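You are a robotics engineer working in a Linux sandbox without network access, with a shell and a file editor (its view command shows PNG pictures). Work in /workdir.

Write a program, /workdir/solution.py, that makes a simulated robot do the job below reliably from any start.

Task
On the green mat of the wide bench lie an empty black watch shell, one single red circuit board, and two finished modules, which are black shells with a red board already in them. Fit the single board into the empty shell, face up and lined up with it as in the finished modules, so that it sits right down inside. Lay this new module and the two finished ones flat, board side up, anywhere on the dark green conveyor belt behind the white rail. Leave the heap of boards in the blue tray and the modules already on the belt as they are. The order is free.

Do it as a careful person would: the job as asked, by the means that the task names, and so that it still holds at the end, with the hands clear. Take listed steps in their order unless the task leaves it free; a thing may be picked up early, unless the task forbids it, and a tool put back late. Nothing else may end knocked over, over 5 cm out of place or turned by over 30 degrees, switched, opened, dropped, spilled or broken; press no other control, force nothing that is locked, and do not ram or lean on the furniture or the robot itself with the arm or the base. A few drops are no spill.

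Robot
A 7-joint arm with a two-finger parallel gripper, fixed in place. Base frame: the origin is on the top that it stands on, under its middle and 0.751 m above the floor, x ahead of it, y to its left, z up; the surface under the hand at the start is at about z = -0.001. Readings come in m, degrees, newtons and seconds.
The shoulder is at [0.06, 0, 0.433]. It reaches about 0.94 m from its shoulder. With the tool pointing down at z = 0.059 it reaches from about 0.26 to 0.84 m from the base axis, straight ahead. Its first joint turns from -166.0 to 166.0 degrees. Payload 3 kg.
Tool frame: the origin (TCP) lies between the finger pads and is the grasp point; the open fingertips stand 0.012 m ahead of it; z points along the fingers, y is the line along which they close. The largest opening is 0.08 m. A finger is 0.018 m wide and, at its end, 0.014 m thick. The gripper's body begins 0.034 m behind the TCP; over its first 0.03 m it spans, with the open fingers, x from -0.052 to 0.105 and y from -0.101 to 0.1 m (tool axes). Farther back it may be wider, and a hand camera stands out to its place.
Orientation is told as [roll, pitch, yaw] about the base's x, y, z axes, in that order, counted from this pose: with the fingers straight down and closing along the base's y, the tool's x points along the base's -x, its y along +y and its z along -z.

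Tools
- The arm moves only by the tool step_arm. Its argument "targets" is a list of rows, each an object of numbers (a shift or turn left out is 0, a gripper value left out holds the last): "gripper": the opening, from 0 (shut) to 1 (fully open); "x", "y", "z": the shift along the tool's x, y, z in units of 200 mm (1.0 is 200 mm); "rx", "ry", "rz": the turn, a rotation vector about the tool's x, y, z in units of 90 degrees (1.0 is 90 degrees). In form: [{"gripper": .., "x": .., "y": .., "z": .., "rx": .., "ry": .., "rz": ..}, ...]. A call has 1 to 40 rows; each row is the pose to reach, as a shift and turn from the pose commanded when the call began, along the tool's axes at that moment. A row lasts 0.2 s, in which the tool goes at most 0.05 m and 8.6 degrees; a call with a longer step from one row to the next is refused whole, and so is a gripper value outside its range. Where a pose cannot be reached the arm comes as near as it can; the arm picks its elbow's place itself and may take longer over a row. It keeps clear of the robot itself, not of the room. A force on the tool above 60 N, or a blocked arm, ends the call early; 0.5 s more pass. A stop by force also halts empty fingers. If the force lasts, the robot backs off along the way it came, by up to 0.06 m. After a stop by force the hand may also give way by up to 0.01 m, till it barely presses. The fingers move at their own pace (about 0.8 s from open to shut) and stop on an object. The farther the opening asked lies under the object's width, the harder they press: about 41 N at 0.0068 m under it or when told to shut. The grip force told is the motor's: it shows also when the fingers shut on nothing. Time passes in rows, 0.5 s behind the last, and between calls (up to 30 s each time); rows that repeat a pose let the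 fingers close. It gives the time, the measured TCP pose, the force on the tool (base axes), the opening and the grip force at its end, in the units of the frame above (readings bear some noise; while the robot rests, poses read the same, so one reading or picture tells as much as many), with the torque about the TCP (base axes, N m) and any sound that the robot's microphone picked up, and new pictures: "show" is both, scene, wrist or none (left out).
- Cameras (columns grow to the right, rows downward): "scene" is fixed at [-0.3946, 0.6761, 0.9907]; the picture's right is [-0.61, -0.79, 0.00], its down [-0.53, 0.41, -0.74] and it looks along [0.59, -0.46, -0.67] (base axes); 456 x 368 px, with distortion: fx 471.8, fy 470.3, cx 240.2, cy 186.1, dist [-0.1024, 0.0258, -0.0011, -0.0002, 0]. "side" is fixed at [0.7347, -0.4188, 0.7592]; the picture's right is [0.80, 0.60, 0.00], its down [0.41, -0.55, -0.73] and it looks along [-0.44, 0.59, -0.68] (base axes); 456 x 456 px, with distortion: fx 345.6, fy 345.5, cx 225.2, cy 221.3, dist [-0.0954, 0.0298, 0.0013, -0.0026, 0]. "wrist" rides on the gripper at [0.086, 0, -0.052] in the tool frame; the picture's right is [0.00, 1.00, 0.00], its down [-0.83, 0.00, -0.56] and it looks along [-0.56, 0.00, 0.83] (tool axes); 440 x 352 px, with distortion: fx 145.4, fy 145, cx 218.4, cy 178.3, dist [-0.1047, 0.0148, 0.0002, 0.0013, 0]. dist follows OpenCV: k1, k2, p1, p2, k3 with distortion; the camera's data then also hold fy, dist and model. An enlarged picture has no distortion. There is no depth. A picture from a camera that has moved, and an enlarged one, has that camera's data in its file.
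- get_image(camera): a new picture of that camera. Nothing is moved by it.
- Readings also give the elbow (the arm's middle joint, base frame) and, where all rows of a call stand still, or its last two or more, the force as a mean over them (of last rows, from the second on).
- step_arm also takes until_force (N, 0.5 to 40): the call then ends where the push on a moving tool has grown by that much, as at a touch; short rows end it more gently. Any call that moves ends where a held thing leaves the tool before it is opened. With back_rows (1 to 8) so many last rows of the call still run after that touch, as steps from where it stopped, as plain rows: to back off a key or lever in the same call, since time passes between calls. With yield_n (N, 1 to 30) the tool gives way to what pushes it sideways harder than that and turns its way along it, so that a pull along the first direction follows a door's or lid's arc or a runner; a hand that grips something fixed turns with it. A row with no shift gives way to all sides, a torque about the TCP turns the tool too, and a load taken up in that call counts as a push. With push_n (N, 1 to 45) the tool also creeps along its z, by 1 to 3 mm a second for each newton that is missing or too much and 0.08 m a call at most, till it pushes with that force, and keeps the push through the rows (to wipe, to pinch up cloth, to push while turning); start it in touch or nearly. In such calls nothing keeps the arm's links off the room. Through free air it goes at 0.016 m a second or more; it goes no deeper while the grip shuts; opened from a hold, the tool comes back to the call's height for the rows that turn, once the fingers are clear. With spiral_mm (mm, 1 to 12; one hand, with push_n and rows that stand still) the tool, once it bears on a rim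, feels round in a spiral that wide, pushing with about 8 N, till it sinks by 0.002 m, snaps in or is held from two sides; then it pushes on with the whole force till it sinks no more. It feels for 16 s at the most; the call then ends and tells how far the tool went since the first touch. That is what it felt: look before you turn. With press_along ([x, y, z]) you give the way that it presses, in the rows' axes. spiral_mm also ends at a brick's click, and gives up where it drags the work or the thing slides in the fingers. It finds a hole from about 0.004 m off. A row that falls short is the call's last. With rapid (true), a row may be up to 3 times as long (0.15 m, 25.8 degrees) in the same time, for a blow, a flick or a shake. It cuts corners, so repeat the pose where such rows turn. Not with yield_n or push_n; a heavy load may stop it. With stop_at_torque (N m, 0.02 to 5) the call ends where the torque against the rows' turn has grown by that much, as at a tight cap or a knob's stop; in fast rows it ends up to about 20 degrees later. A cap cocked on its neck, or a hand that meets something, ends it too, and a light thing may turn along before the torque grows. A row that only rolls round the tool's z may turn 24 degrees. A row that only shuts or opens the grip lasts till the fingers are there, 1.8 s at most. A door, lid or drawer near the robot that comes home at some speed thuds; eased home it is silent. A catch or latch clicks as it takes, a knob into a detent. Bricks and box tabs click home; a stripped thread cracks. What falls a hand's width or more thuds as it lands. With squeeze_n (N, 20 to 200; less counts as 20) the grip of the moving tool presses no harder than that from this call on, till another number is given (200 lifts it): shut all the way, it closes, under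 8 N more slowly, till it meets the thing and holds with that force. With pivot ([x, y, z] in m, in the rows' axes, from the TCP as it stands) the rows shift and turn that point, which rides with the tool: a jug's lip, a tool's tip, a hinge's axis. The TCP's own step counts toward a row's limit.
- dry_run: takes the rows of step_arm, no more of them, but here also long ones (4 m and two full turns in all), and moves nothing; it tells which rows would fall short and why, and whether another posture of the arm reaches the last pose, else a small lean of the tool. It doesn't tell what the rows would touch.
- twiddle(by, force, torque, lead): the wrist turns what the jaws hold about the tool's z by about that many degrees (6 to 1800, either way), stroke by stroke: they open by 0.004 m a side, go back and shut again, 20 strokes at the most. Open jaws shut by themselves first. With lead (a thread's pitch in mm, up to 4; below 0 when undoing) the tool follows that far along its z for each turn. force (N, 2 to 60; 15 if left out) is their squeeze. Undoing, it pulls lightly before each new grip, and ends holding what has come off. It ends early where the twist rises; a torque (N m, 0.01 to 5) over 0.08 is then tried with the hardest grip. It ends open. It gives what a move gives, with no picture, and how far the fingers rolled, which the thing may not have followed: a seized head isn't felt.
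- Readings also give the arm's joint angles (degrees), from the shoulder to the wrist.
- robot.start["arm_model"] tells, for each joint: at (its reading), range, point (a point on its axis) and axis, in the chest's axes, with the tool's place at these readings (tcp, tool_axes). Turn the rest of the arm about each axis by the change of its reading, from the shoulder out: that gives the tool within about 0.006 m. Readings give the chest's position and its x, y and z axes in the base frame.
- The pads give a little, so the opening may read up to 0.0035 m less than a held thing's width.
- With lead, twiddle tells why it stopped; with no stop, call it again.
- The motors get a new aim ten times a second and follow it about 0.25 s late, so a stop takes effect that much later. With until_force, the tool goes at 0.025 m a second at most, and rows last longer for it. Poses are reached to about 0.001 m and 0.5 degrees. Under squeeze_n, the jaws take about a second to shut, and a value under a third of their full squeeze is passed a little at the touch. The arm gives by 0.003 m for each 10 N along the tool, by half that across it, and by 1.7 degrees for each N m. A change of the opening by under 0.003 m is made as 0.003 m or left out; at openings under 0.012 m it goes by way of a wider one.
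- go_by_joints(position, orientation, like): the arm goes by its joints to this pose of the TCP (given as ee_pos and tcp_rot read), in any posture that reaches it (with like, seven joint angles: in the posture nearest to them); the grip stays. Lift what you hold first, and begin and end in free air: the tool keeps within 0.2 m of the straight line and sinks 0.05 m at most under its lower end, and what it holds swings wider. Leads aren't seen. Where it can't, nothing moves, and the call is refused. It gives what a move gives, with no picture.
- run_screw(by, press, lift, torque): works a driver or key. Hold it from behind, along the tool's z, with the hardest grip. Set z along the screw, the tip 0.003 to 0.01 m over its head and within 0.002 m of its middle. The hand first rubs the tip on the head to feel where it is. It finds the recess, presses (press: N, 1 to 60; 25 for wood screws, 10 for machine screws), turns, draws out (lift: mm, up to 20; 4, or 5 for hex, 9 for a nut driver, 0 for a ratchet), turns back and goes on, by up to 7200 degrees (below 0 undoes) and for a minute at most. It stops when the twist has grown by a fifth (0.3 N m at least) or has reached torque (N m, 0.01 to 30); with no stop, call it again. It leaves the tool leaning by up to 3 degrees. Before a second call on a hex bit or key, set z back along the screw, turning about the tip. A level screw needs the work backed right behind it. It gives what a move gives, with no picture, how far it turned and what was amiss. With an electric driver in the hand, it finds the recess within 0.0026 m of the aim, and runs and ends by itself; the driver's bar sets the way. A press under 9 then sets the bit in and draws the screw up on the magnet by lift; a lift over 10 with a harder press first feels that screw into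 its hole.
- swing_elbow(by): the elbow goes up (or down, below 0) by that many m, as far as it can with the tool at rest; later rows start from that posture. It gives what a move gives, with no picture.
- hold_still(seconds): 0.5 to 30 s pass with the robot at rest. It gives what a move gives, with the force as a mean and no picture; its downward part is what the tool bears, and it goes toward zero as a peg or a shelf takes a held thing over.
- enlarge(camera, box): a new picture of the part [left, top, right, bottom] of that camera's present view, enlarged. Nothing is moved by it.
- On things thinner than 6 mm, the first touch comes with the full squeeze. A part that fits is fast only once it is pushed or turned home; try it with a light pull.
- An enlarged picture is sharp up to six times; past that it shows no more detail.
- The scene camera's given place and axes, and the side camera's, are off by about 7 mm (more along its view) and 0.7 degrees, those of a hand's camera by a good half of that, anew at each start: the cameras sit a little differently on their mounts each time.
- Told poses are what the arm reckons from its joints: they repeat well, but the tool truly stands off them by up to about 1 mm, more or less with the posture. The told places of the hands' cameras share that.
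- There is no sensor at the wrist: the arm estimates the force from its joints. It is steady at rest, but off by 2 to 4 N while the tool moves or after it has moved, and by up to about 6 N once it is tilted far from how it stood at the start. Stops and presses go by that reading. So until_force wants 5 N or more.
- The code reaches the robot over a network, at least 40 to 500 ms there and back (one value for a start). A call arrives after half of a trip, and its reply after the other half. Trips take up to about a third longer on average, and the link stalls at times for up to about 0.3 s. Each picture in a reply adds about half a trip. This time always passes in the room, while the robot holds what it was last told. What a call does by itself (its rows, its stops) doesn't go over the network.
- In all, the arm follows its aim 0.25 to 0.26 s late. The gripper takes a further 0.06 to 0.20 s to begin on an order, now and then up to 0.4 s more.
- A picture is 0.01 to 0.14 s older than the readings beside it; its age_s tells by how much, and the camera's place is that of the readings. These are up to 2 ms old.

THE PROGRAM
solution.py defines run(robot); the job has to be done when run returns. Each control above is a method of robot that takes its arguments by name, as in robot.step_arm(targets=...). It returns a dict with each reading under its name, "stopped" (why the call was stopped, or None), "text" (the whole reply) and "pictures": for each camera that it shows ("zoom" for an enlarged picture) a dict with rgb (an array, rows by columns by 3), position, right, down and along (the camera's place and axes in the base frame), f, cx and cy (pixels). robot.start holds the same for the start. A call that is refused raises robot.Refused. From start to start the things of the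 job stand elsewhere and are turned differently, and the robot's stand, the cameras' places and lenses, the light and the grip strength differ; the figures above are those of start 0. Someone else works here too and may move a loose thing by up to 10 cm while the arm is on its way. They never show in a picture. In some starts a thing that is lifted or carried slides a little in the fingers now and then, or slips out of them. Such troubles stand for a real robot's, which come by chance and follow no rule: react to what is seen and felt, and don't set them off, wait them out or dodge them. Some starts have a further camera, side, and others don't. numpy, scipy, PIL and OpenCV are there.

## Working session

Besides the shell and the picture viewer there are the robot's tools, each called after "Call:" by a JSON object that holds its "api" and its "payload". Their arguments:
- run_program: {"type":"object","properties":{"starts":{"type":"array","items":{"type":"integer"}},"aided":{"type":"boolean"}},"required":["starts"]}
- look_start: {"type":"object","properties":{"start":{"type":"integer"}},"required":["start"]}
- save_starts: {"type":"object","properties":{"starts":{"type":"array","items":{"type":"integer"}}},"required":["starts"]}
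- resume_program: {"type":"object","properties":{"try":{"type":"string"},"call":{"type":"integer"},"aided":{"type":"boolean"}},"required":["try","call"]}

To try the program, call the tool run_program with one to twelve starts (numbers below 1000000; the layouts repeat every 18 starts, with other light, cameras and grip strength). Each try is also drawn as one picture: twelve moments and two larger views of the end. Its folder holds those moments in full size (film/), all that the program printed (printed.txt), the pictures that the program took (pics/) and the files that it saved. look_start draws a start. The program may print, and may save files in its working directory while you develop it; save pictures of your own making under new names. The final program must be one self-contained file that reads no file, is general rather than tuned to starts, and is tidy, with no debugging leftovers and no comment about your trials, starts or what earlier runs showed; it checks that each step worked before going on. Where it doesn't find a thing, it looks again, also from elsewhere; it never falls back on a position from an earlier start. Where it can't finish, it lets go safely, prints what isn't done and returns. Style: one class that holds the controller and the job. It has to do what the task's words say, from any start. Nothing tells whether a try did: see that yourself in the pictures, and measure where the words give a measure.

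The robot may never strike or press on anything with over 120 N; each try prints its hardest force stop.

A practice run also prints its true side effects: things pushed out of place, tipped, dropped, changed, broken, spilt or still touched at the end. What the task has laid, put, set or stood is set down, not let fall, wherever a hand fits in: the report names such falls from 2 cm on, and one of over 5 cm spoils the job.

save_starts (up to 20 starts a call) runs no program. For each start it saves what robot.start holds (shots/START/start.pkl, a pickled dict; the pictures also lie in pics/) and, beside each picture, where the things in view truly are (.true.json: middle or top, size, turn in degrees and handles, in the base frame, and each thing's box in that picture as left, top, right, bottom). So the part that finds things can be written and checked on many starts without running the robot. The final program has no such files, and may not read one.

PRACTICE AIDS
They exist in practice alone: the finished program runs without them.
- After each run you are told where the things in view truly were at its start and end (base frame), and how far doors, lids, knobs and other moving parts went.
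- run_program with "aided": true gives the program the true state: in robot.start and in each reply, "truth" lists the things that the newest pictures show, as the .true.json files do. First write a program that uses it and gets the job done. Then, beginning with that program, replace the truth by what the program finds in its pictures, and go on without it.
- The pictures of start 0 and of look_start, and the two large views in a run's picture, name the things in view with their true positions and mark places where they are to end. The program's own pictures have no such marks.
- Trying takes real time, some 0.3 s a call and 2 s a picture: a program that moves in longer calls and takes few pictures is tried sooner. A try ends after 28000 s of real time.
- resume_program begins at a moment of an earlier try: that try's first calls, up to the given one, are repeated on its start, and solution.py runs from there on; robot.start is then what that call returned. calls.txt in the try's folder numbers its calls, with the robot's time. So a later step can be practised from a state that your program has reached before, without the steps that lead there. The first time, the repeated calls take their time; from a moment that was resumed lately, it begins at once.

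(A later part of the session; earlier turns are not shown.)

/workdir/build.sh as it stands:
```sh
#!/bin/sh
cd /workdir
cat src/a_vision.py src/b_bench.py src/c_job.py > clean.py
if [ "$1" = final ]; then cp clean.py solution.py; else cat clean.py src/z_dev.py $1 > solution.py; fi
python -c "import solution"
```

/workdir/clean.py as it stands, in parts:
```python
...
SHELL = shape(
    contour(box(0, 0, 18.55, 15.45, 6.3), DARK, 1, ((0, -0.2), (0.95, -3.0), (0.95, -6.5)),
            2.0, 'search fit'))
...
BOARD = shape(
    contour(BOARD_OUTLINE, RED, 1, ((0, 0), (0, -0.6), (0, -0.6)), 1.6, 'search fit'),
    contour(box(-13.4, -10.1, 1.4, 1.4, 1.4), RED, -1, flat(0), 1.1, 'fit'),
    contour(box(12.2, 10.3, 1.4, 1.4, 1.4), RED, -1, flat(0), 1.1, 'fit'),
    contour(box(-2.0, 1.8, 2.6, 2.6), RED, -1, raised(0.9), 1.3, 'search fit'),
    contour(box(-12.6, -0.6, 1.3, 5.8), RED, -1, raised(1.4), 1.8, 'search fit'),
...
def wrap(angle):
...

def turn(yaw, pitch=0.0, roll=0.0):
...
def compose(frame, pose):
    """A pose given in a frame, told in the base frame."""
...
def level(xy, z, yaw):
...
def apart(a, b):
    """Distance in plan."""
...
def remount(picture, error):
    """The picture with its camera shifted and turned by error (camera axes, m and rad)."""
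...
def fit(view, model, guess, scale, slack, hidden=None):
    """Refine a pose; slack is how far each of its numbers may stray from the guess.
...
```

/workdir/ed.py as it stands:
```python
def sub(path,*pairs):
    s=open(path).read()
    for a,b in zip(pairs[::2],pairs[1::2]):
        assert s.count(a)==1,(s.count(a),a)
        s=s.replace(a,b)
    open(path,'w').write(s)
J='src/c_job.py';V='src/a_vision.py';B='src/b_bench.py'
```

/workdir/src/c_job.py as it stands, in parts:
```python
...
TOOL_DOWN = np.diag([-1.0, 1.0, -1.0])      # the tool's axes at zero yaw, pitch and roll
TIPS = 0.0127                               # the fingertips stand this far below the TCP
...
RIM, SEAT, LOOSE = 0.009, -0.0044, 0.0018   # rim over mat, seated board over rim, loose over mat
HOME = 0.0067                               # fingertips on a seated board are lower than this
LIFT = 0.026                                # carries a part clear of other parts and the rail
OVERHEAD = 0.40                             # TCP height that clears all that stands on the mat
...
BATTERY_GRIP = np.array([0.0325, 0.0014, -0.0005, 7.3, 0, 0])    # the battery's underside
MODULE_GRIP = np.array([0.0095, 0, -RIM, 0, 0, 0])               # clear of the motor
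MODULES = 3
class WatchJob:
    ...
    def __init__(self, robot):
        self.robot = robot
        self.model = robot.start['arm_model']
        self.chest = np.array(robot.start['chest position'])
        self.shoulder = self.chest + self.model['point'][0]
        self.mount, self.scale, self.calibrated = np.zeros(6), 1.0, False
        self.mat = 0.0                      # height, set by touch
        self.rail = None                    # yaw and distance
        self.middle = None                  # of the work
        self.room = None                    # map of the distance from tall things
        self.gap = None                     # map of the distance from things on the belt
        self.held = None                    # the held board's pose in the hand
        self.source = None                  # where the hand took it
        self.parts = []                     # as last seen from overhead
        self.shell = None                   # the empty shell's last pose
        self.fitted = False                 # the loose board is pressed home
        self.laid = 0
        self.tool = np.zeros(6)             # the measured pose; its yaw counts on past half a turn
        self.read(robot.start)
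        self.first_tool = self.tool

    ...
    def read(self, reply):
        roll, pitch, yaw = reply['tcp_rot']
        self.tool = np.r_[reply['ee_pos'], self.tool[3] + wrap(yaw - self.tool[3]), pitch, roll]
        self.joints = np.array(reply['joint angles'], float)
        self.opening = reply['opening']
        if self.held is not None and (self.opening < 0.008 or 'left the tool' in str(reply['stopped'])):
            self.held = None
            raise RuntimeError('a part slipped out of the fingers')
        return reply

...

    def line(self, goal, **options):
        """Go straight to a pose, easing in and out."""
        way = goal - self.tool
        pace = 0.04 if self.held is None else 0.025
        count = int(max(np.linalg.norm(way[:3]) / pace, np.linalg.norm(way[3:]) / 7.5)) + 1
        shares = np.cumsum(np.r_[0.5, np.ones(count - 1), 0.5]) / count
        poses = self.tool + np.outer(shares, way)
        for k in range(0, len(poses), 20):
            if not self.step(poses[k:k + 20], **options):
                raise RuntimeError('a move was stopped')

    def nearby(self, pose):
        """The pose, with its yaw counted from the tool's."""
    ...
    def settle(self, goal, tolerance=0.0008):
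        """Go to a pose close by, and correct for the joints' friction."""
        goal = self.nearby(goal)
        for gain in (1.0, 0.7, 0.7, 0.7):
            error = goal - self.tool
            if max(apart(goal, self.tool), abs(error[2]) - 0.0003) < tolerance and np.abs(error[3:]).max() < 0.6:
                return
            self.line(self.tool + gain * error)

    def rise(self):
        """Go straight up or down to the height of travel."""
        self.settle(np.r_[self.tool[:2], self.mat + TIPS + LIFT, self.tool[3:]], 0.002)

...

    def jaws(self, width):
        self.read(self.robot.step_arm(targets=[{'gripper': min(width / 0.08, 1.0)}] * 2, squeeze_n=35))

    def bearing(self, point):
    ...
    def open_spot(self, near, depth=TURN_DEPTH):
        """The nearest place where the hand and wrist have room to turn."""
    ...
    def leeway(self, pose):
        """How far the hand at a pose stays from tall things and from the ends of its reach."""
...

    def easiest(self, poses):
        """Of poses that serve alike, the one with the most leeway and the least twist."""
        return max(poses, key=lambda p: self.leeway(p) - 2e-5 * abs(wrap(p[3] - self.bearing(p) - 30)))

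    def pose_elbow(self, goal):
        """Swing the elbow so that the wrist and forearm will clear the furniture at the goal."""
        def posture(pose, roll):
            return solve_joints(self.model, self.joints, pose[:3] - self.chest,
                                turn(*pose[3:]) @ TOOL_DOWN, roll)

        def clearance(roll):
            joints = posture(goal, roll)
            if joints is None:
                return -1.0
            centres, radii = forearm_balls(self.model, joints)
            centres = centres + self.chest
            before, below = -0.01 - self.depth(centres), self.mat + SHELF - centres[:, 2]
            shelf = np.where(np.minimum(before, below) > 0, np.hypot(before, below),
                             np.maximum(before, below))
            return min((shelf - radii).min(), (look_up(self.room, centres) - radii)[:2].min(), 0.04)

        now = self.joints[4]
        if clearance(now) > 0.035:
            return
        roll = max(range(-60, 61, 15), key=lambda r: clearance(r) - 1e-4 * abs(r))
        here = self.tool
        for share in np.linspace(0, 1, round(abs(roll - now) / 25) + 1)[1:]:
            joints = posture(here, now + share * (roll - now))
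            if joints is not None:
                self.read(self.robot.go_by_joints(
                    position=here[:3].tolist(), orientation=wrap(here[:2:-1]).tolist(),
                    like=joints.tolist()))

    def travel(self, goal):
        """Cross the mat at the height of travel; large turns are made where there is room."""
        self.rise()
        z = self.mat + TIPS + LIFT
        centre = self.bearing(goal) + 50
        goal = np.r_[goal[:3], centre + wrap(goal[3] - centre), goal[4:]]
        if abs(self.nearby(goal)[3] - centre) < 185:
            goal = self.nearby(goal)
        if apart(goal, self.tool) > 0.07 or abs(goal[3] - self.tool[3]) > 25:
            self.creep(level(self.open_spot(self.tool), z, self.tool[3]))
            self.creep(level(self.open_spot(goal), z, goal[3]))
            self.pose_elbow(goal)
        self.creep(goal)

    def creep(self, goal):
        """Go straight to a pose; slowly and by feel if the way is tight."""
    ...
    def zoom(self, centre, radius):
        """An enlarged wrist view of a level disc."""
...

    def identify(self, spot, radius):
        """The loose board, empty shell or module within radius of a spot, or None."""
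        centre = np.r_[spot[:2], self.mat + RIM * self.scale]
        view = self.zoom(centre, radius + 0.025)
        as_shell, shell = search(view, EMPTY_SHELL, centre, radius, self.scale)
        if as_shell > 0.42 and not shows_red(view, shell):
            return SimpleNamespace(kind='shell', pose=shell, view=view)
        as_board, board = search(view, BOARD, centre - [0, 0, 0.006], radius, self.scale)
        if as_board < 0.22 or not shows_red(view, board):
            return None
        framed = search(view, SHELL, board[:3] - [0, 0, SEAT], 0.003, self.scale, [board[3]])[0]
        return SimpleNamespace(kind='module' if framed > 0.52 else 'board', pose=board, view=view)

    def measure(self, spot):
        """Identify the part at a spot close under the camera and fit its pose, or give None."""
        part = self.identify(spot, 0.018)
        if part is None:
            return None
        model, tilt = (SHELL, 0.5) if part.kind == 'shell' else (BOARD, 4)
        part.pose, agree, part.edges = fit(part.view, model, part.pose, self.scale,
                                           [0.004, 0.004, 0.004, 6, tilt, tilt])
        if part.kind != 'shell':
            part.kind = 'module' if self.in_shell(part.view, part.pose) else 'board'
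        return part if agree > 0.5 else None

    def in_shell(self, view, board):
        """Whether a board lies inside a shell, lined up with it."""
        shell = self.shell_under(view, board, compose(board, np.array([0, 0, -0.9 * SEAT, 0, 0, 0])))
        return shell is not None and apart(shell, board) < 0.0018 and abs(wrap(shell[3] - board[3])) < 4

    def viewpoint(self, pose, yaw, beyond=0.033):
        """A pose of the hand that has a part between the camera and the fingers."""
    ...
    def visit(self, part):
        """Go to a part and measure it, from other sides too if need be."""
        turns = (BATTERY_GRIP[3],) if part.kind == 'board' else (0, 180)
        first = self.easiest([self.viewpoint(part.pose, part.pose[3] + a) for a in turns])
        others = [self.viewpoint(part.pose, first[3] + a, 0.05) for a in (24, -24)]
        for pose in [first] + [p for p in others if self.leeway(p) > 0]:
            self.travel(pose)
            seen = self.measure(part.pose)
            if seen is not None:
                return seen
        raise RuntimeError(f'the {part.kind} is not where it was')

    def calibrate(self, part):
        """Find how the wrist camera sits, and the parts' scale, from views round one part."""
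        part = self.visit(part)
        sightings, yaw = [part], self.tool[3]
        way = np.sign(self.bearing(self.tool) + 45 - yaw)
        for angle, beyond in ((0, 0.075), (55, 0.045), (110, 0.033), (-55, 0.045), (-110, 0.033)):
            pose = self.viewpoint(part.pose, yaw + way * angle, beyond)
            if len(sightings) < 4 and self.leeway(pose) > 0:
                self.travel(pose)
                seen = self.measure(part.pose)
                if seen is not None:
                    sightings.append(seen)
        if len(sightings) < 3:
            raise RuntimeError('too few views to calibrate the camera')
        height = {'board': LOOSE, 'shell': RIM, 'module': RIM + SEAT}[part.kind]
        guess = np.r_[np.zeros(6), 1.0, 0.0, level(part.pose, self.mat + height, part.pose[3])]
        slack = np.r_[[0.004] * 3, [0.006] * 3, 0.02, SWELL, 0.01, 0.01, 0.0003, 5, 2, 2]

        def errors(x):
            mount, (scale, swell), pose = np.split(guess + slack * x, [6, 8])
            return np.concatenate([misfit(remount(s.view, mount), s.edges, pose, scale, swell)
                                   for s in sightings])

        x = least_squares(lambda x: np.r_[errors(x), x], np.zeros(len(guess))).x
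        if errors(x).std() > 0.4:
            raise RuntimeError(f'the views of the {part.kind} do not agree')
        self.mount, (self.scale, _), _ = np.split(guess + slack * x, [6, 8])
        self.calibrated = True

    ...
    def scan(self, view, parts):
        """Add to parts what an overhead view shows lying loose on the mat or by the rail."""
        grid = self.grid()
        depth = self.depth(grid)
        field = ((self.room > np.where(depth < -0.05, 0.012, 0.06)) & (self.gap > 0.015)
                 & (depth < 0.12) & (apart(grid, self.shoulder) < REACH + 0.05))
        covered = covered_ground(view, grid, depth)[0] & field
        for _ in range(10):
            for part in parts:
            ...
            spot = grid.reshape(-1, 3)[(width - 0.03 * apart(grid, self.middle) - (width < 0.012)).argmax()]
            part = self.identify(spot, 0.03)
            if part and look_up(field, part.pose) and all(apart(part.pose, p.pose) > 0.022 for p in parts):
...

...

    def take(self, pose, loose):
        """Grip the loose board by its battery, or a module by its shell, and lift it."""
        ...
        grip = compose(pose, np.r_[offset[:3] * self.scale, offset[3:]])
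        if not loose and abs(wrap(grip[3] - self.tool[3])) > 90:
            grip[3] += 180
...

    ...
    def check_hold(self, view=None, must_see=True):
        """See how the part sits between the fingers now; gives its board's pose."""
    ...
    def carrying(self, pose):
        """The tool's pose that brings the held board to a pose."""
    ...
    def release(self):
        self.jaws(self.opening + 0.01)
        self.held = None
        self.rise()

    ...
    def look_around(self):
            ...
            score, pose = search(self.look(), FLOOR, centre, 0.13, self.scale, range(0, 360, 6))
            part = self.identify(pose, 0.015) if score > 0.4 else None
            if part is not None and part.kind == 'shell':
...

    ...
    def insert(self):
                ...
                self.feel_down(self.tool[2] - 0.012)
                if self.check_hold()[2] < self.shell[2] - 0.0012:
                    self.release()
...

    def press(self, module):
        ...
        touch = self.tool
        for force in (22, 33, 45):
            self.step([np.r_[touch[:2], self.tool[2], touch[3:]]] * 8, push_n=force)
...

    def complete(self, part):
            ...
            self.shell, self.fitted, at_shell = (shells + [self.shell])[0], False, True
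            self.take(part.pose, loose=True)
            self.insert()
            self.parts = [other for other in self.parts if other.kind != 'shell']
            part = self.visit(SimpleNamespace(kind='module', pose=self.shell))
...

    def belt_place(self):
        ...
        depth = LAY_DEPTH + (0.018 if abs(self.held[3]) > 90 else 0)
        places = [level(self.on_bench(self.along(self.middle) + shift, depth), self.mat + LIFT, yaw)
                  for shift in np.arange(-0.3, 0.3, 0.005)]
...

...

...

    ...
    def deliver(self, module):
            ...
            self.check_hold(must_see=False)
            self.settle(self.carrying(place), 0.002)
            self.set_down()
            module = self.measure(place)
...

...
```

```bash
cd /workdir && cat >> ed.py <<'E'
def cut(path,a,b,new):
    s=open(path).read(); i=s.index(a); j=s.index(b,i); open(path,'w').write(s[:i]+new+s[j:])
E
python - <<'E'
from ed import *
cut(J,"        if self.held is not None and (self.opening","    def line(",'''        self.snapped |= 'snap' in str(reply.get('heard'))
        if self.held is not None and (self.opening < 0.008 or reply['finger_force'] < 3
                                      or 'left the tool' in str(reply['stopped'])):
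            self.held = None
            raise RuntimeError('a part slipped out of the fingers')
        return reply

    def rows(self, poses):
        axes, rows = turn(*self.tool[3:]) @ TOOL_DOWN, []
        for pose in poses:
            spin = Rotation.from_matrix(axes.T @ turn(*pose[3:]) @ TOOL_DOWN).as_rotvec(degrees=True)
            values = np.r_[(pose[:3] - self.tool[:3]) @ axes / 0.2, spin / 90]
            rows.append(dict(zip(('x', 'y', 'z', 'rx', 'ry', 'rz'), map(float, values))))
        return rows

    def step(self, poses, **options):
        """Pass through poses; tells whether the arm got through without a stop."""
        return not self.read(self.robot.step_arm(targets=self.rows(poses), **options))['stopped']

''')
cut(J,"    def rise(self)","    def jaws(",'''    def cruise(self):
        """The TCP's height for crossing the mat."""
        return self.mat + TIPS + (LIFT if self.held is None else CARRY)

    def rise(self):
        self.settle(np.r_[self.tool[:2], self.cruise(), self.tool[3:]], 0.002)

    def feel_down(self, z):
        """Sink towards a height; tells whether the hand was stopped twice at the same place."""
        stop = np.inf
        for _ in range(6):
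            count = int(np.clip((self.tool[2] - z) / 0.002 + 2, 2, 40))
            heights = np.linspace(self.tool[2], z, count)[1:]
            if self.step([np.r_[self.tool[:2], h, self.tool[3:]] for h in heights], until_force=6):
                return False
            if stop - self.tool[2] < 0.0006:
                break
            stop = self.tool[2]
        return True

''')
cut(J,"    def easiest(self","    def pose_elbow",'''    def unwound(self, goal):
        """The pose, with its yaw counted so that the wrist can turn to it."""
        centre = self.bearing(goal) + 50
        if abs(self.nearby(goal)[3] - centre) < 185:
            return self.nearby(goal)
        return np.r_[goal[:3], centre + wrap(goal[3] - centre), goal[4:]]

    def in_reach(self, pose):
        """Whether the arm can bring the fingertips down to the mat at a pose."""
        goal = level(pose, self.mat + TIPS, self.unwound(pose)[3])
        via = level(self.open_spot(goal), self.cruise(), goal[3])
        path = np.vstack([np.linspace(self.tool, via, 33)[1:], np.linspace(via, goal, 9)[1:]])
        return 'would fall short' not in self.robot.dry_run(targets=self.rows(path))

    def easiest(self, poses):
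        """Of poses that serve alike, one in reach, with the most leeway and the least twist."""
        poses = sorted(poses, key=lambda p: 2e-5 * abs(wrap(p[3] - self.bearing(p) - 30)) - self.leeway(p))
        return next((p for p in poses if self.leeway(p) > -0.02 and self.in_reach(p)), poses[0])

''')
cut(J,"        self.rise()\n        z = self.mat + TIPS + LIFT","            self.pose_elbow(goal)",'''        goal = self.unwound(goal)
        far = apart(goal, self.tool) > 0.07 or abs(goal[3] - self.tool[3]) > 25
        if far or self.tool[2] < goal[2] - 0.005:
            self.rise()
        if far:
            self.creep(level(self.open_spot(self.tool), self.cruise(), self.tool[3]))
            self.creep(level(self.open_spot(goal), self.cruise(), goal[3]))
''')
cut(J,"    def identify(self","        as_shell, shell",'''    def identify(self, view, spot, radius):
        """The loose board, empty shell or module that a view shows within radius of a spot."""
        centre = np.r_[spot[:2], self.mat + RIM * self.scale]
''')
cut(J,"    def measure(self","    def in_shell",'''    def measure(self, spot):
        """Identify the part at a spot close under the camera and fit its pose, or give None."""
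        radius = 0.018 if self.calibrated else 0.026
        picture = self.zoom(np.r_[spot[:2], self.mat + RIM], radius + 0.025)
        best, found = 0.5, None
        for shift in [0] if self.calibrated else np.arange(-0.02, 0.021, 0.005):
            part = self.identify(remount(picture, self.mount + [0, 0, shift, 0, 0, 0]), spot, radius)
            if part is not None:
                model, tilt = (SHELL, 0.5) if part.kind == 'shell' else (BOARD, 4)
                part.pose, agree, part.edges = fit(part.view, model, part.pose, self.scale,
                                                   [0.004, 0.004, 0.004, 6, tilt, tilt])
                if agree > best:
                    best, found = agree, part
        if found is not None and found.kind != 'shell':
            found.kind = 'module' if self.in_shell(found.view, found.pose) else 'board'
        return found

''')
cut(J,"        turns = (BATTERY_GRIP[3],)","        others = [self.viewpoint",'''        grip = self.grip_on(part.pose, part.kind == 'board')
        if part.kind != 'board':
            grip = self.easiest([grip, grip + [0, 0, 0, 180, 0, 0]])
        first = self.viewpoint(part.pose, grip[3])
''')
cut(J,"    def take(self","        if not loose and",'''    def grip_on(self, pose, loose):
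        """Where the fingertips go to take the loose board by its battery, or a module by its shell."""
        offset = BATTERY_GRIP if loose else MODULE_GRIP
        grip = compose(pose, np.r_[offset[:3] * self.scale, offset[3:]])
        return level(grip, grip[2], grip[3])

    def take(self, pose, loose):
        """Grip and lift the loose board or a module."""
        grip, width = self.grip_on(pose, loose), 0.016 if loose else 0.033
''')
cut(J,"        for force in (22, 33, 45):","        self.rise()\n        self.jaws(0.047)",'''        for force, deeper in ((22, 0), (33, 0), (45, 0), (0, 0.0015), (0, 0.0015)):
            aim = np.r_[touch[:2] if force else self.tool[:2], self.tool[2] - deeper, touch[3:]]
            moved = self.step([aim] * 8, **({'push_n': force} if force else {}))
            self.fitted = self.snapped or self.tool[2] - TIPS - self.mat < HOME * self.scale
            if not moved or self.snapped or (self.fitted and touch[2] - self.tool[2] > 0.0012):
                break
''')
sub(J,"MODULE_GRIP = np.array([0.0095, 0, -RIM, 0, 0, 0])       ","MODULE_GRIP = np.array([0.0095, 0, -RIM - SEAT, 0, 0, 0])",
"LIFT = 0.026                                # carries a part clear of other parts and the rail",
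"LIFT, CARRY = 0.026, 0.038                  # fingertips over the mat, empty and with a part",
"""        self.fitted = False     ""","""        self.snapped = False                # the board was heard to snap in
        self.fitted = False     """,
"part = self.identify(spot, 0.03)","part = self.identify(self.zoom(spot, 0.055), spot, 0.03)",
"part = self.identify(pose, 0.015) if","part = self.identify(self.zoom(pose, 0.04), pose, 0.015) if",
"np.r_[[0.004] * 3, [0.006] * 3,","np.r_[0.004, 0.004, 0.007, [0.006] * 3,",
"""            self.line(self.tool + gain * error)
""","""            self.line(self.tool + gain * error)
        if apart(goal, self.tool) > tolerance + 0.003:
            raise RuntimeError('a pose is out of reach')
""",
"""        self.jaws(self.opening + 0.01)
        self.held = None
""","""        self.held = None
        self.jaws(self.opening + 0.01)
""",
"if self.check_hold()[2] < self.shell[2] - 0.0012:","if self.snapped or self.check_hold()[2] < self.shell[2] - 0.0012:",
"""            self.take(part.pose, loose=True)
""","""            self.take(part.pose, loose=True)
            self.snapped = False
""",
"shift, depth), self.mat + LIFT, yaw)","shift, depth), self.mat + CARRY, yaw)",
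"""            self.settle(self.carrying(place), 0.002)
""","""            self.settle(self.carrying(level(place, self.mat + 0.018, place[3])), 0.002)
""")
E
./build.sh; grep -n "def take" -A28 src/c_job.py
```

```text
443:    def take(self, pose, loose):
444-        """Grip and lift the loose board or a module."""
445-        grip, width = self.grip_on(pose, loose), 0.016 if loose else 0.033
446-        if not loose and abs(wrap(grip[3] - self.tool[3])) > 90:
447-            grip[3] += 180
448-        self.jaws(width * self.scale + 0.014)
449-        self.travel(level(grip, self.mat + TIPS + LIFT, grip[3]))
450-        self.settle(level(grip, grip[2] + TIPS + 0.014, grip[3]))
451-        again = self.board_at(pose)
452-        if again is None or apart(again, pose) > 0.003:
453-            raise RuntimeError('the part has moved')
454-        touched = self.feel_down(grip[2] + TIPS - 0.005)
455-        if touched and self.tool[2] - TIPS > grip[2] + 0.003:
456-            raise RuntimeError('something is in the way beside the part')
457-        bottom = self.tool[2] if touched else -1.0
458-        self.settle(level(grip, max(bottom + 0.0007, grip[2] + TIPS - 0.001), grip[3]), 0.0005)
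459-        self.jaws(0.0)
460-        if abs(self.opening - width * self.scale) > 0.004:
461-            raise RuntimeError('the fingers missed the part')
462-        self.held, self.source = relative(self.tool, pose), self.tool
463-        self.rise()
464-        self.check_hold(must_see=loose)
465-
466-    def board_at(self, pose, view=None):
467-        """The exact pose of a board that ought to be about at a pose, or None."""
468-        view = view or self.zoom(pose, 0.036)
469-        rough = search(view, BOARD, pose[:3], 0.012, self.scale, pose[3] + np.arange(-28, 29, 4))[1]
470-        slack = [0.004, 0.004, 0.004, 6, 8, 4]
471-        fits = [fit(view, BOARD, guess, self.scale, slack) for guess in (pose, np.r_[rough[:4], pose[4:]])]
```

Call:
{"api": "run_program", "payload": {"starts": [4,9,11,17], "aided": true}}

```text
start 4: the program ran to its end; ended at 160 s after 112 calls; force stops 0; side effects: bench module is still touched; picture: runs/013_start4/film.png
truly, at the start (base frame, m): wet-glued red circuit board middle [0.432, 0.206, 0.003], turned -39.0 degrees; work shell top [0.364, 0.382, 0.003], turned 65.0 degrees; black watch shell middle [0.364, 0.382, 0.003], turned 65.0 degrees; green conveyor belt middle [0.624, 0.548, -0.04], turned -39.0 degrees; wet-glued watch module middle [0.288, 0.291, 0.003], turned -53.0 degrees; cured watch module middle [0.305, 0.003, 0.003], turned -27.0 degrees; light blue tray middle [0.434, 0.548, 0.422], turned -51.0 degrees; small light blue tray middle [0.445, 0.564, 0.429], turned -49.0 degrees; heaped red circuit board middle [0.165, 0.527, 0.079], turned -76.0 degrees; black watch module middle [0.53, 0.455, 0.405], turned 42.0 degrees; heaped red circuit board middle [0.21, 0.537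, 0.068], turned 1.0 degrees; heaped red circuit board middle [0.136, 0.494, 0.09], turned 93.0 degrees; red circuit board middle [0.526, 0.465, 0.428], turned 165.0 degrees; fitted red circuit board middle [0.534, 0.468, 0.416], turned 42.0 degrees; heaped red circuit board middle [0.173, 0.573, 0.077], turned -107.0 degrees; heaped red circuit board middle [0.156, 0.512, 0.075], turned 71.0 degrees
truly, at the end (base frame, m): wet-glued red circuit board middle [0.432, 0.206, 0.003], turned -39.0 degrees; work shell top [0.364, 0.382, 0.003], turned 65.0 degrees; black watch shell middle [0.364, 0.382, 0.003], turned 65.0 degrees; green conveyor belt middle [0.624, 0.548, -0.04], turned -39.0 degrees; wet-glued watch module middle [0.288, 0.292, 0.031], turned -52.0 degrees; cured watch module middle [0.305, 0.003, 0.003], turned -27.0 degrees; wet-glued red circuit board middle [0.302, 0.286, 0.034], turned -52.0 degrees; heaped red circuit board middle [0.098, 0.396, 0.084], turned 18.0 degrees; heaped red circuit board middle [0.146, 0.474, 0.069], turned -96.0 degrees; heaped red circuit board middle [0.117, 0.443, 0.073], turned 65.0 degrees; heaped red circuit board middle [0.12, 0.456, 0.066], turned 60.0 degrees; heaped red circuit board middle [0.119, 0.446, 0.062], turned 120.0 degrees; heaped red circuit board middle [0.085, 0.403, 0.088], turned 124.0 degrees; heaped red circuit board middle [0.074, 0.399, 0.063], turned 19.0 degrees; heaped red circuit board middle [0.141, 0.475, 0.053], turned 173.0 degrees; heaped red circuit board middle [0.092, 0.442, 0.054], turned -117.0 degrees
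truly, parts that move: slide table of the press slides from 0 (shut) to 75 (open) mm: 0 at the start, 0 to 0 on the way, 0 at the end; ram of the press slides from 0 (shut) to 41 (open) mm: 0 at the start, 0 to 0 on the way, 0 at the end; press lever turns from 0 (shut) to 88 (open) degrees: -0 at the start, -0 to -0 on the way, -0 at the end
Looking again: the fingers missed the part.
Looking again: the fingers missed the part.
Looking again: a pose is out of reach.
Traceback (most recent call last):
  File "solution.py", line 1087, in run
    self.work(troubles.count(laid) // 2)
    ~~~~~~~~~^^^^^^^^^^^^^^^^^^^^^^^^^^^
  File "solution.py", line 1155, in outer
    out = inner(*a, **k)
  File "solution.py", line 1075, in work
    self.deliver(self.complete(self.visit(part)))
    ~~~~~~~~~~~~^^^^^^^^^^^^^^^^^^^^^^^^^^^^^^^^^
  File "solution.py", line 1155, in outer
    out = inner(*a, **k)
  File "solution.py", line 1057, in deliver
    self.settle(self.carrying(level(place, self.mat + 0.018, place[3])), 0.002)
    ~~~~~~~~~~~^^^^^^^^^^^^^^^^^^^^^^^^^^^^^^^^^^^^^^^^^^^^^^^^^^^^^^^^^^^^^^^^
  File "solution.py", line 493, in settle
    raise RuntimeError('a pose is out of reach')
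RuntimeError: a pose is out of reach

During handling of the above exception, another exception occurred:

Traceback (most recent call last):
  File "solution.py", line 1181, in run
    job.run()
    ~~~~~~~^^
  File "solution.py", line 1093, in run
    self.let_go()
    ~~~~~~~~~~~^^
  File "solution.py", line 1155, in outer
    out = inner(*a, **k)
  File "solution.py", line 903, in let_go
    self.feel_down(self.mat + TIPS - 0.014, 8)
    ~~~~~~~~~~~~~~^^^^^^^^^^^^^^^^^^^^^^^^^^^^
  File "solution.py", line 1155, in outer
    out = inner(*a, **k)
TypeError: WatchJob.feel_down() takes 2 positional arguments but 3 were given

wall 184 cpu 22

start 9: the program ran to its end; ended at 158 s after 107 calls; force stops 0; side effects: work shell is still touched; picture: runs/013_start9/film.png
truly, at the start (base frame, m): wet-glued red circuit board middle [0.311, -0.396, -0.003], turned 179.0 degrees; work shell top [0.469, -0.512, -0.003], turned 163.0 degrees; black watch shell middle [0.469, -0.512, -0.003], turned 163.0 degrees; green conveyor belt middle [0.365, -0.785, -0.046], turned 179.0 degrees; wet-glued watch module middle [0.478, -0.378, -0.003], turned 165.0 degrees; cured watch module middle [0.29, -0.158, -0.003], turned -169.0 degrees; heaped red circuit board middle [0.697, -0.269, 0.06], turned 161.0 degrees; heaped red circuit board middle [0.702, -0.254, 0.044], turned 170.0 degrees; heaped red circuit board middle [0.721, -0.272, 0.071], turned -130.0 degrees; heaped red circuit board middle [0.726, -0.243, 0.065], turned -167.0 degrees; heaped red circuit board middle [0.712, -0.271, 0.07], turned -122.0 degrees; heaped red circuit board middle [0.72, -0.25, 0.042], turned 115.0 degrees; heaped red circuit board middle [0.692, -0.346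, 0.077], turned -124.0 degrees; heaped red circuit board middle [0.721, -0.308, 0.071], turned 86.0 degrees; heaped red circuit board middle [0.707, -0.344, 0.081], turned -19.0 degrees; heaped red circuit board middle [0.713, -0.332, 0.062], turned 93.0 degrees
truly, at the end (base frame, m): wet-glued red circuit board middle [0.366, -0.662, 0.013], turned 87.0 degrees; work shell top [0.372, -0.675, 0.01], turned 88.0 degrees; black watch shell middle [0.372, -0.675, 0.01], turned 88.0 degrees; green conveyor belt middle [0.365, -0.785, -0.046], turned 179.0 degrees; wet-glued watch module middle [0.478, -0.378, -0.003], turned 165.0 degrees; cured watch module middle [0.29, -0.158, -0.003], turned -169.0 degrees; fitted red circuit board middle [0.145, -0.636, -0.005], turned 47.0 degrees; black watch module middle [0.141, -0.65, -0.007], turned 47.0 degrees; wet-glued red circuit board middle [0.463, -0.381, -0.001], turned 165.0 degrees; fitted red circuit board middle [0.139, -0.876, -0.005], turned -5.0 degrees; fitted red circuit board middle [0.569, -0.904, 0.0], turned -146.0 degrees; black watch module middle [0.126, -0.867, -0.007], turned -5.0 degrees; black watch module middle [0.585, -0.903, -0.007], turned -146.0 degrees; heaped red circuit board middle [0.688, -0.526, 0.062], turned -142.0 degrees; heaped red circuit board middle [0.696, -0.514, 0.046], turned -175.0 degrees; black watch module middle [0.347, -0.644, 0.403], turned 171.0 degrees
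truly, parts that move: press lever turns from 0 (shut) to 88 (open) degrees: -0 at the start, -0 to -0 on the way, -0 at the end; ram of the press slides from 0 (shut) to 41 (open) mm: 0 at the start, 0 to 0 on the way, 0 at the end; slide table of the press slides from 0 (shut) to 75 (open) mm: 0 at the start, 0 to 0 on the way, 0 at the end
Traceback (most recent call last):
  File "solution.py", line 1181, in run
    job.run()
    ~~~~~~~^^
  File "solution.py", line 1087, in run
    self.work(troubles.count(laid) // 2)
    ~~~~~~~~~^^^^^^^^^^^^^^^^^^^^^^^^^^^
  File "solution.py", line 1155, in outer
    out = inner(*a, **k)
  File "solution.py", line 1075, in work
    self.deliver(self.complete(self.visit(part)))
    ~~~~~~~~~~~~^^^^^^^^^^^^^^^^^^^^^^^^^^^^^^^^^
  File "solution.py", line 1155, in outer
    out = inner(*a, **k)
  File "solution.py", line 1058, in deliver
    self.set_down()
    ~~~~~~~~~~~~~^^
  File "solution.py", line 1155, in outer
    out = inner(*a, **k)
  File "solution.py", line 887, in set_down
    if not self.feel_down(self.mat + TIPS - 0.014, 8):
           ~~~~~~~~~~~~~~^^^^^^^^^^^^^^^^^^^^^^^^^^^^
  File "solution.py", line 1155, in outer
    out = inner(*a, **k)
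TypeError: WatchJob.feel_down() takes 2 positional arguments but 3 were given

wall 163 cpu 19

start 11: the program ran to its end; ended at 226 s after 164 calls; force stops 0; side effects: bench module is still touched; picture: runs/013_start11/film.png
truly, at the start (base frame, m): wet-glued red circuit board middle [0.53, -0.055, 0.0], turned -131.0 degrees; work shell top [0.74, 0.014, -0.001], turned 95.0 degrees; black watch shell middle [0.74, 0.014, 0.0], turned 95.0 degrees; green conveyor belt middle [0.862, -0.264, -0.044], turned -131.0 degrees; wet-glued watch module middle [0.622, 0.085, 0.0], turned -145.0 degrees; cured watch module middle [0.334, 0.081, 0.0], turned -119.0 degrees; black hard case middle [0.547, -0.456, 0.402], turned -166.0 degrees; lid of the hard case middle [0.548, -0.456, 0.414], turned to -0.0 degrees (shut 0.0, open 150.0); black phone middle [0.631, -0.371, 0.402], turned 45.0 degrees; black door fob middle [0.545, -0.466, 0.42], turned -156.0 degrees; press lever middle [0.227, -0.139, 0.257], turned to -0.0 degrees (shut 0.0, open 88.0); black watch module middle [0.69, -0.304, 0.402], turned -53.0 degrees; fitted red circuit board middle [0.682, -0.233, 0.404], turned -144.0 degrees; fitted red circuit board middle [0.683, -0.286, 0.422], turned -113.0 degrees; black watch module middle [0.695, -0.325, 0.419], turned 49.0 degrees; black watch module middle [0.696, -0.276, 0.42], turned -113.0 degrees
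truly, at the end (base frame, m): wet-glued red circuit board middle [0.675, -0.005, 0.002], turned 26.0 degrees; work shell top [0.666, -0.018, -0.001], turned 25.0 degrees; black watch shell middle [0.666, -0.018, 0.0], turned 25.0 degrees; green conveyor belt middle [0.862, -0.264, -0.044], turned -131.0 degrees; wet-glued watch module middle [0.794, -0.179, 0.012], turned 139.0 degrees; cured watch module middle [0.334, 0.081, 0.0], turned -119.0 degrees; wet-glued red circuit board middle [0.779, -0.176, 0.015], turned 139.0 degrees; fitted red circuit board middle [0.607, -0.337, -0.002], turned 97.0 degrees; black watch module middle [0.616, -0.349, -0.004], turned 97.0 degrees; fitted red circuit board middle [1.085, -0.183, 0.003], turned -96.0 degrees; black watch module middle [1.094, -0.17, -0.004], turned -96.0 degrees; fitted red circuit board middle [0.787, -0.495, -0.002], turned 45.0 degrees; black watch module middle [0.772, -0.499, -0.004], turned 45.0 degrees; heaped red circuit board middle [0.872, 0.15, 0.064], turned -92.0 degrees; heaped red circuit board middle [0.867, 0.164, 0.048], turned -125.0 degrees; beige plastic shim middle [1.011, 0.108, -0.008], turned -123.0 degrees
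truly, parts that move: lid of the hard case turns from 0 (shut) to 150 (open) degrees: -0 at the start, -0 to -0 on the way, -0 at the end; press lever turns from 0 (shut) to 88 (open) degrees: -0 at the start, -0 to -0 on the way, -0 at the end; ram of the press slides from 0 (shut) to 41 (open) mm: 0 at the start, 0 to 0 on the way, 0 at the end; slide table of the press slides from 0 (shut) to 75 (open) mm: 0 at the start, 0 to 0 on the way, 0 at the end; probe clamp of the tester turns from 0 (shut) to 105 (open) degrees: 95.1 at the start, 95.1 to 95.1 on the way, 95.1 at the end
Looking again: a part slipped out of the fingers.
Looking again: a part slipped out of the fingers.
Traceback (most recent call last):
  File "solution.py", line 1181, in run
    job.run()
    ~~~~~~~^^
  File "solution.py", line 1087, in run
    self.work(troubles.count(laid) // 2)
    ~~~~~~~~~^^^^^^^^^^^^^^^^^^^^^^^^^^^
  File "solution.py", line 1155, in outer
    out = inner(*a, **k)
  File "solution.py", line 1075, in work
    self.deliver(self.complete(self.visit(part)))
    ~~~~~~~~~~~~^^^^^^^^^^^^^^^^^^^^^^^^^^^^^^^^^
  File "solution.py", line 1155, in outer
    out = inner(*a, **k)
  File "solution.py", line 1058, in deliver
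    self.set_down()
    ~~~~~~~~~~~~~^^
  File "solution.py", line 1155, in outer
    out = inner(*a, **k)
  File "solution.py", line 887, in set_down
    if not self.feel_down(self.mat + TIPS - 0.014, 8):
           ~~~~~~~~~~~~~~^^^^^^^^^^^^^^^^^^^^^^^^^^^^
  File "solution.py", line 1155, in outer
    out = inner(*a, **k)
TypeError: WatchJob.feel_down() takes 2 positional arguments but 3 were given

wall 242 cpu 23

start 17: the program ran to its end; ended at 167 s after 100 calls; force stops 0; side effects: work shell is still touched; picture: runs/013_start17/film.png
truly, at the start (base frame, m): wet-glued red circuit board middle [0.455, 0.261, 0.001], turned -93.0 degrees; work shell top [0.575, 0.417, 0.001], turned 1.0 degrees; black watch shell middle [0.575, 0.417, 0.002], turned 1.0 degrees; green conveyor belt middle [0.845, 0.301, -0.042], turned -93.0 degrees; wet-glued watch module middle [0.442, 0.429, 0.002], turned -107.0 degrees; cured watch module middle [0.216, 0.249, 0.002], turned -81.0 degrees; bonded red circuit board middle [0.225, 0.237, 0.004], turned -81.0 degrees; wet-glued red circuit board middle [0.445, 0.414, 0.004], turned -107.0 degrees; heaped red circuit board middle [0.341, 0.652, 0.064], turned -111.0 degrees; heaped red circuit board middle [0.326, 0.657, 0.049], turned -102.0 degrees; heaped red circuit board middle [0.345, 0.676, 0.075], turned -42.0 degrees; heaped red circuit board middle [0.344, 0.667, 0.075], turned -34.0 degrees; heaped red circuit board middle [0.316, 0.681, 0.069], turned -79.0 degrees; heaped red circuit board middle [0.418, 0.644, 0.082], turned -36.0 degrees; heaped red circuit board middle [0.323, 0.675, 0.047], turned -157.0 degrees; heaped red circuit board middle [0.416, 0.659, 0.086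], turned 69.0 degrees
truly, at the end (base frame, m): wet-glued red circuit board middle [0.727, 0.317, 0.018], turned -5.0 degrees; work shell top [0.713, 0.311, 0.015], turned -5.0 degrees; black watch shell middle [0.713, 0.311, 0.015], turned -5.0 degrees; green conveyor belt middle [0.845, 0.301, -0.042], turned -93.0 degrees; wet-glued watch module middle [0.442, 0.429, 0.002], turned -107.0 degrees; cured watch module middle [0.216, 0.249, 0.002], turned -81.0 degrees; fitted red circuit board middle [0.688, 0.087, 0.0], turned 135.0 degrees; black watch module middle [0.702, 0.082, -0.002], turned 135.0 degrees; wet-glued red circuit board middle [0.445, 0.414, 0.004], turned -107.0 degrees; fitted red circuit board middle [0.927, 0.073, -0.001], turned 83.0 degrees; black watch module middle [0.918, 0.06, -0.002], turned 83.0 degrees; fitted red circuit board middle [0.971, 0.502, 0.005], turned -58.0 degrees; black watch module middle [0.97, 0.517, -0.002], turned -58.0 degrees; heaped red circuit board middle [0.598, 0.634, 0.066], turned -54.0 degrees; heaped red circuit board middle [0.586, 0.642, 0.05], turned -87.0 degrees; heaped red circuit board middle [0.579, 0.653, 0.068], turned -150.0 degrees
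truly, parts that move: press lever turns from 0 (shut) to 88 (open) degrees: -0 at the start, -0 to -0 on the way, -0 at the end; ram of the press slides from 0 (shut) to 41 (open) mm: 0 at the start, 0 to 0 on the way, 0 at the end; slide table of the press slides from 0 (shut) to 75 (open) mm: 0 at the start, 0 to 0 on the way, 0 at the end
Traceback (most recent call last):
  File "solution.py", line 1181, in run
    job.run()
    ~~~~~~~^^
  File "solution.py", line 1087, in run
    self.work(troubles.count(laid) // 2)
    ~~~~~~~~~^^^^^^^^^^^^^^^^^^^^^^^^^^^
  File "solution.py", line 1155, in outer
    out = inner(*a, **k)
  File "solution.py", line 1075, in work
    self.deliver(self.complete(self.visit(part)))
    ~~~~~~~~~~~~^^^^^^^^^^^^^^^^^^^^^^^^^^^^^^^^^
  File "solution.py", line 1155, in outer
    out = inner(*a, **k)
  File "solution.py", line 1058, in deliver
    self.set_down()
    ~~~~~~~~~~~~~^^
  File "solution.py", line 1155, in outer
    out = inner(*a, **k)
  File "solution.py", line 887, in set_down
    if not self.feel_down(self.mat + TIPS - 0.014, 8):
           ~~~~~~~~~~~~~~^^^^^^^^^^^^^^^^^^^^^^^^^^^^
  File "solution.py", line 1155, in outer
    out = inner(*a, **k)
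TypeError: WatchJob.feel_down() takes 2 positional arguments but 3 were given

wall 169 cpu 19
```

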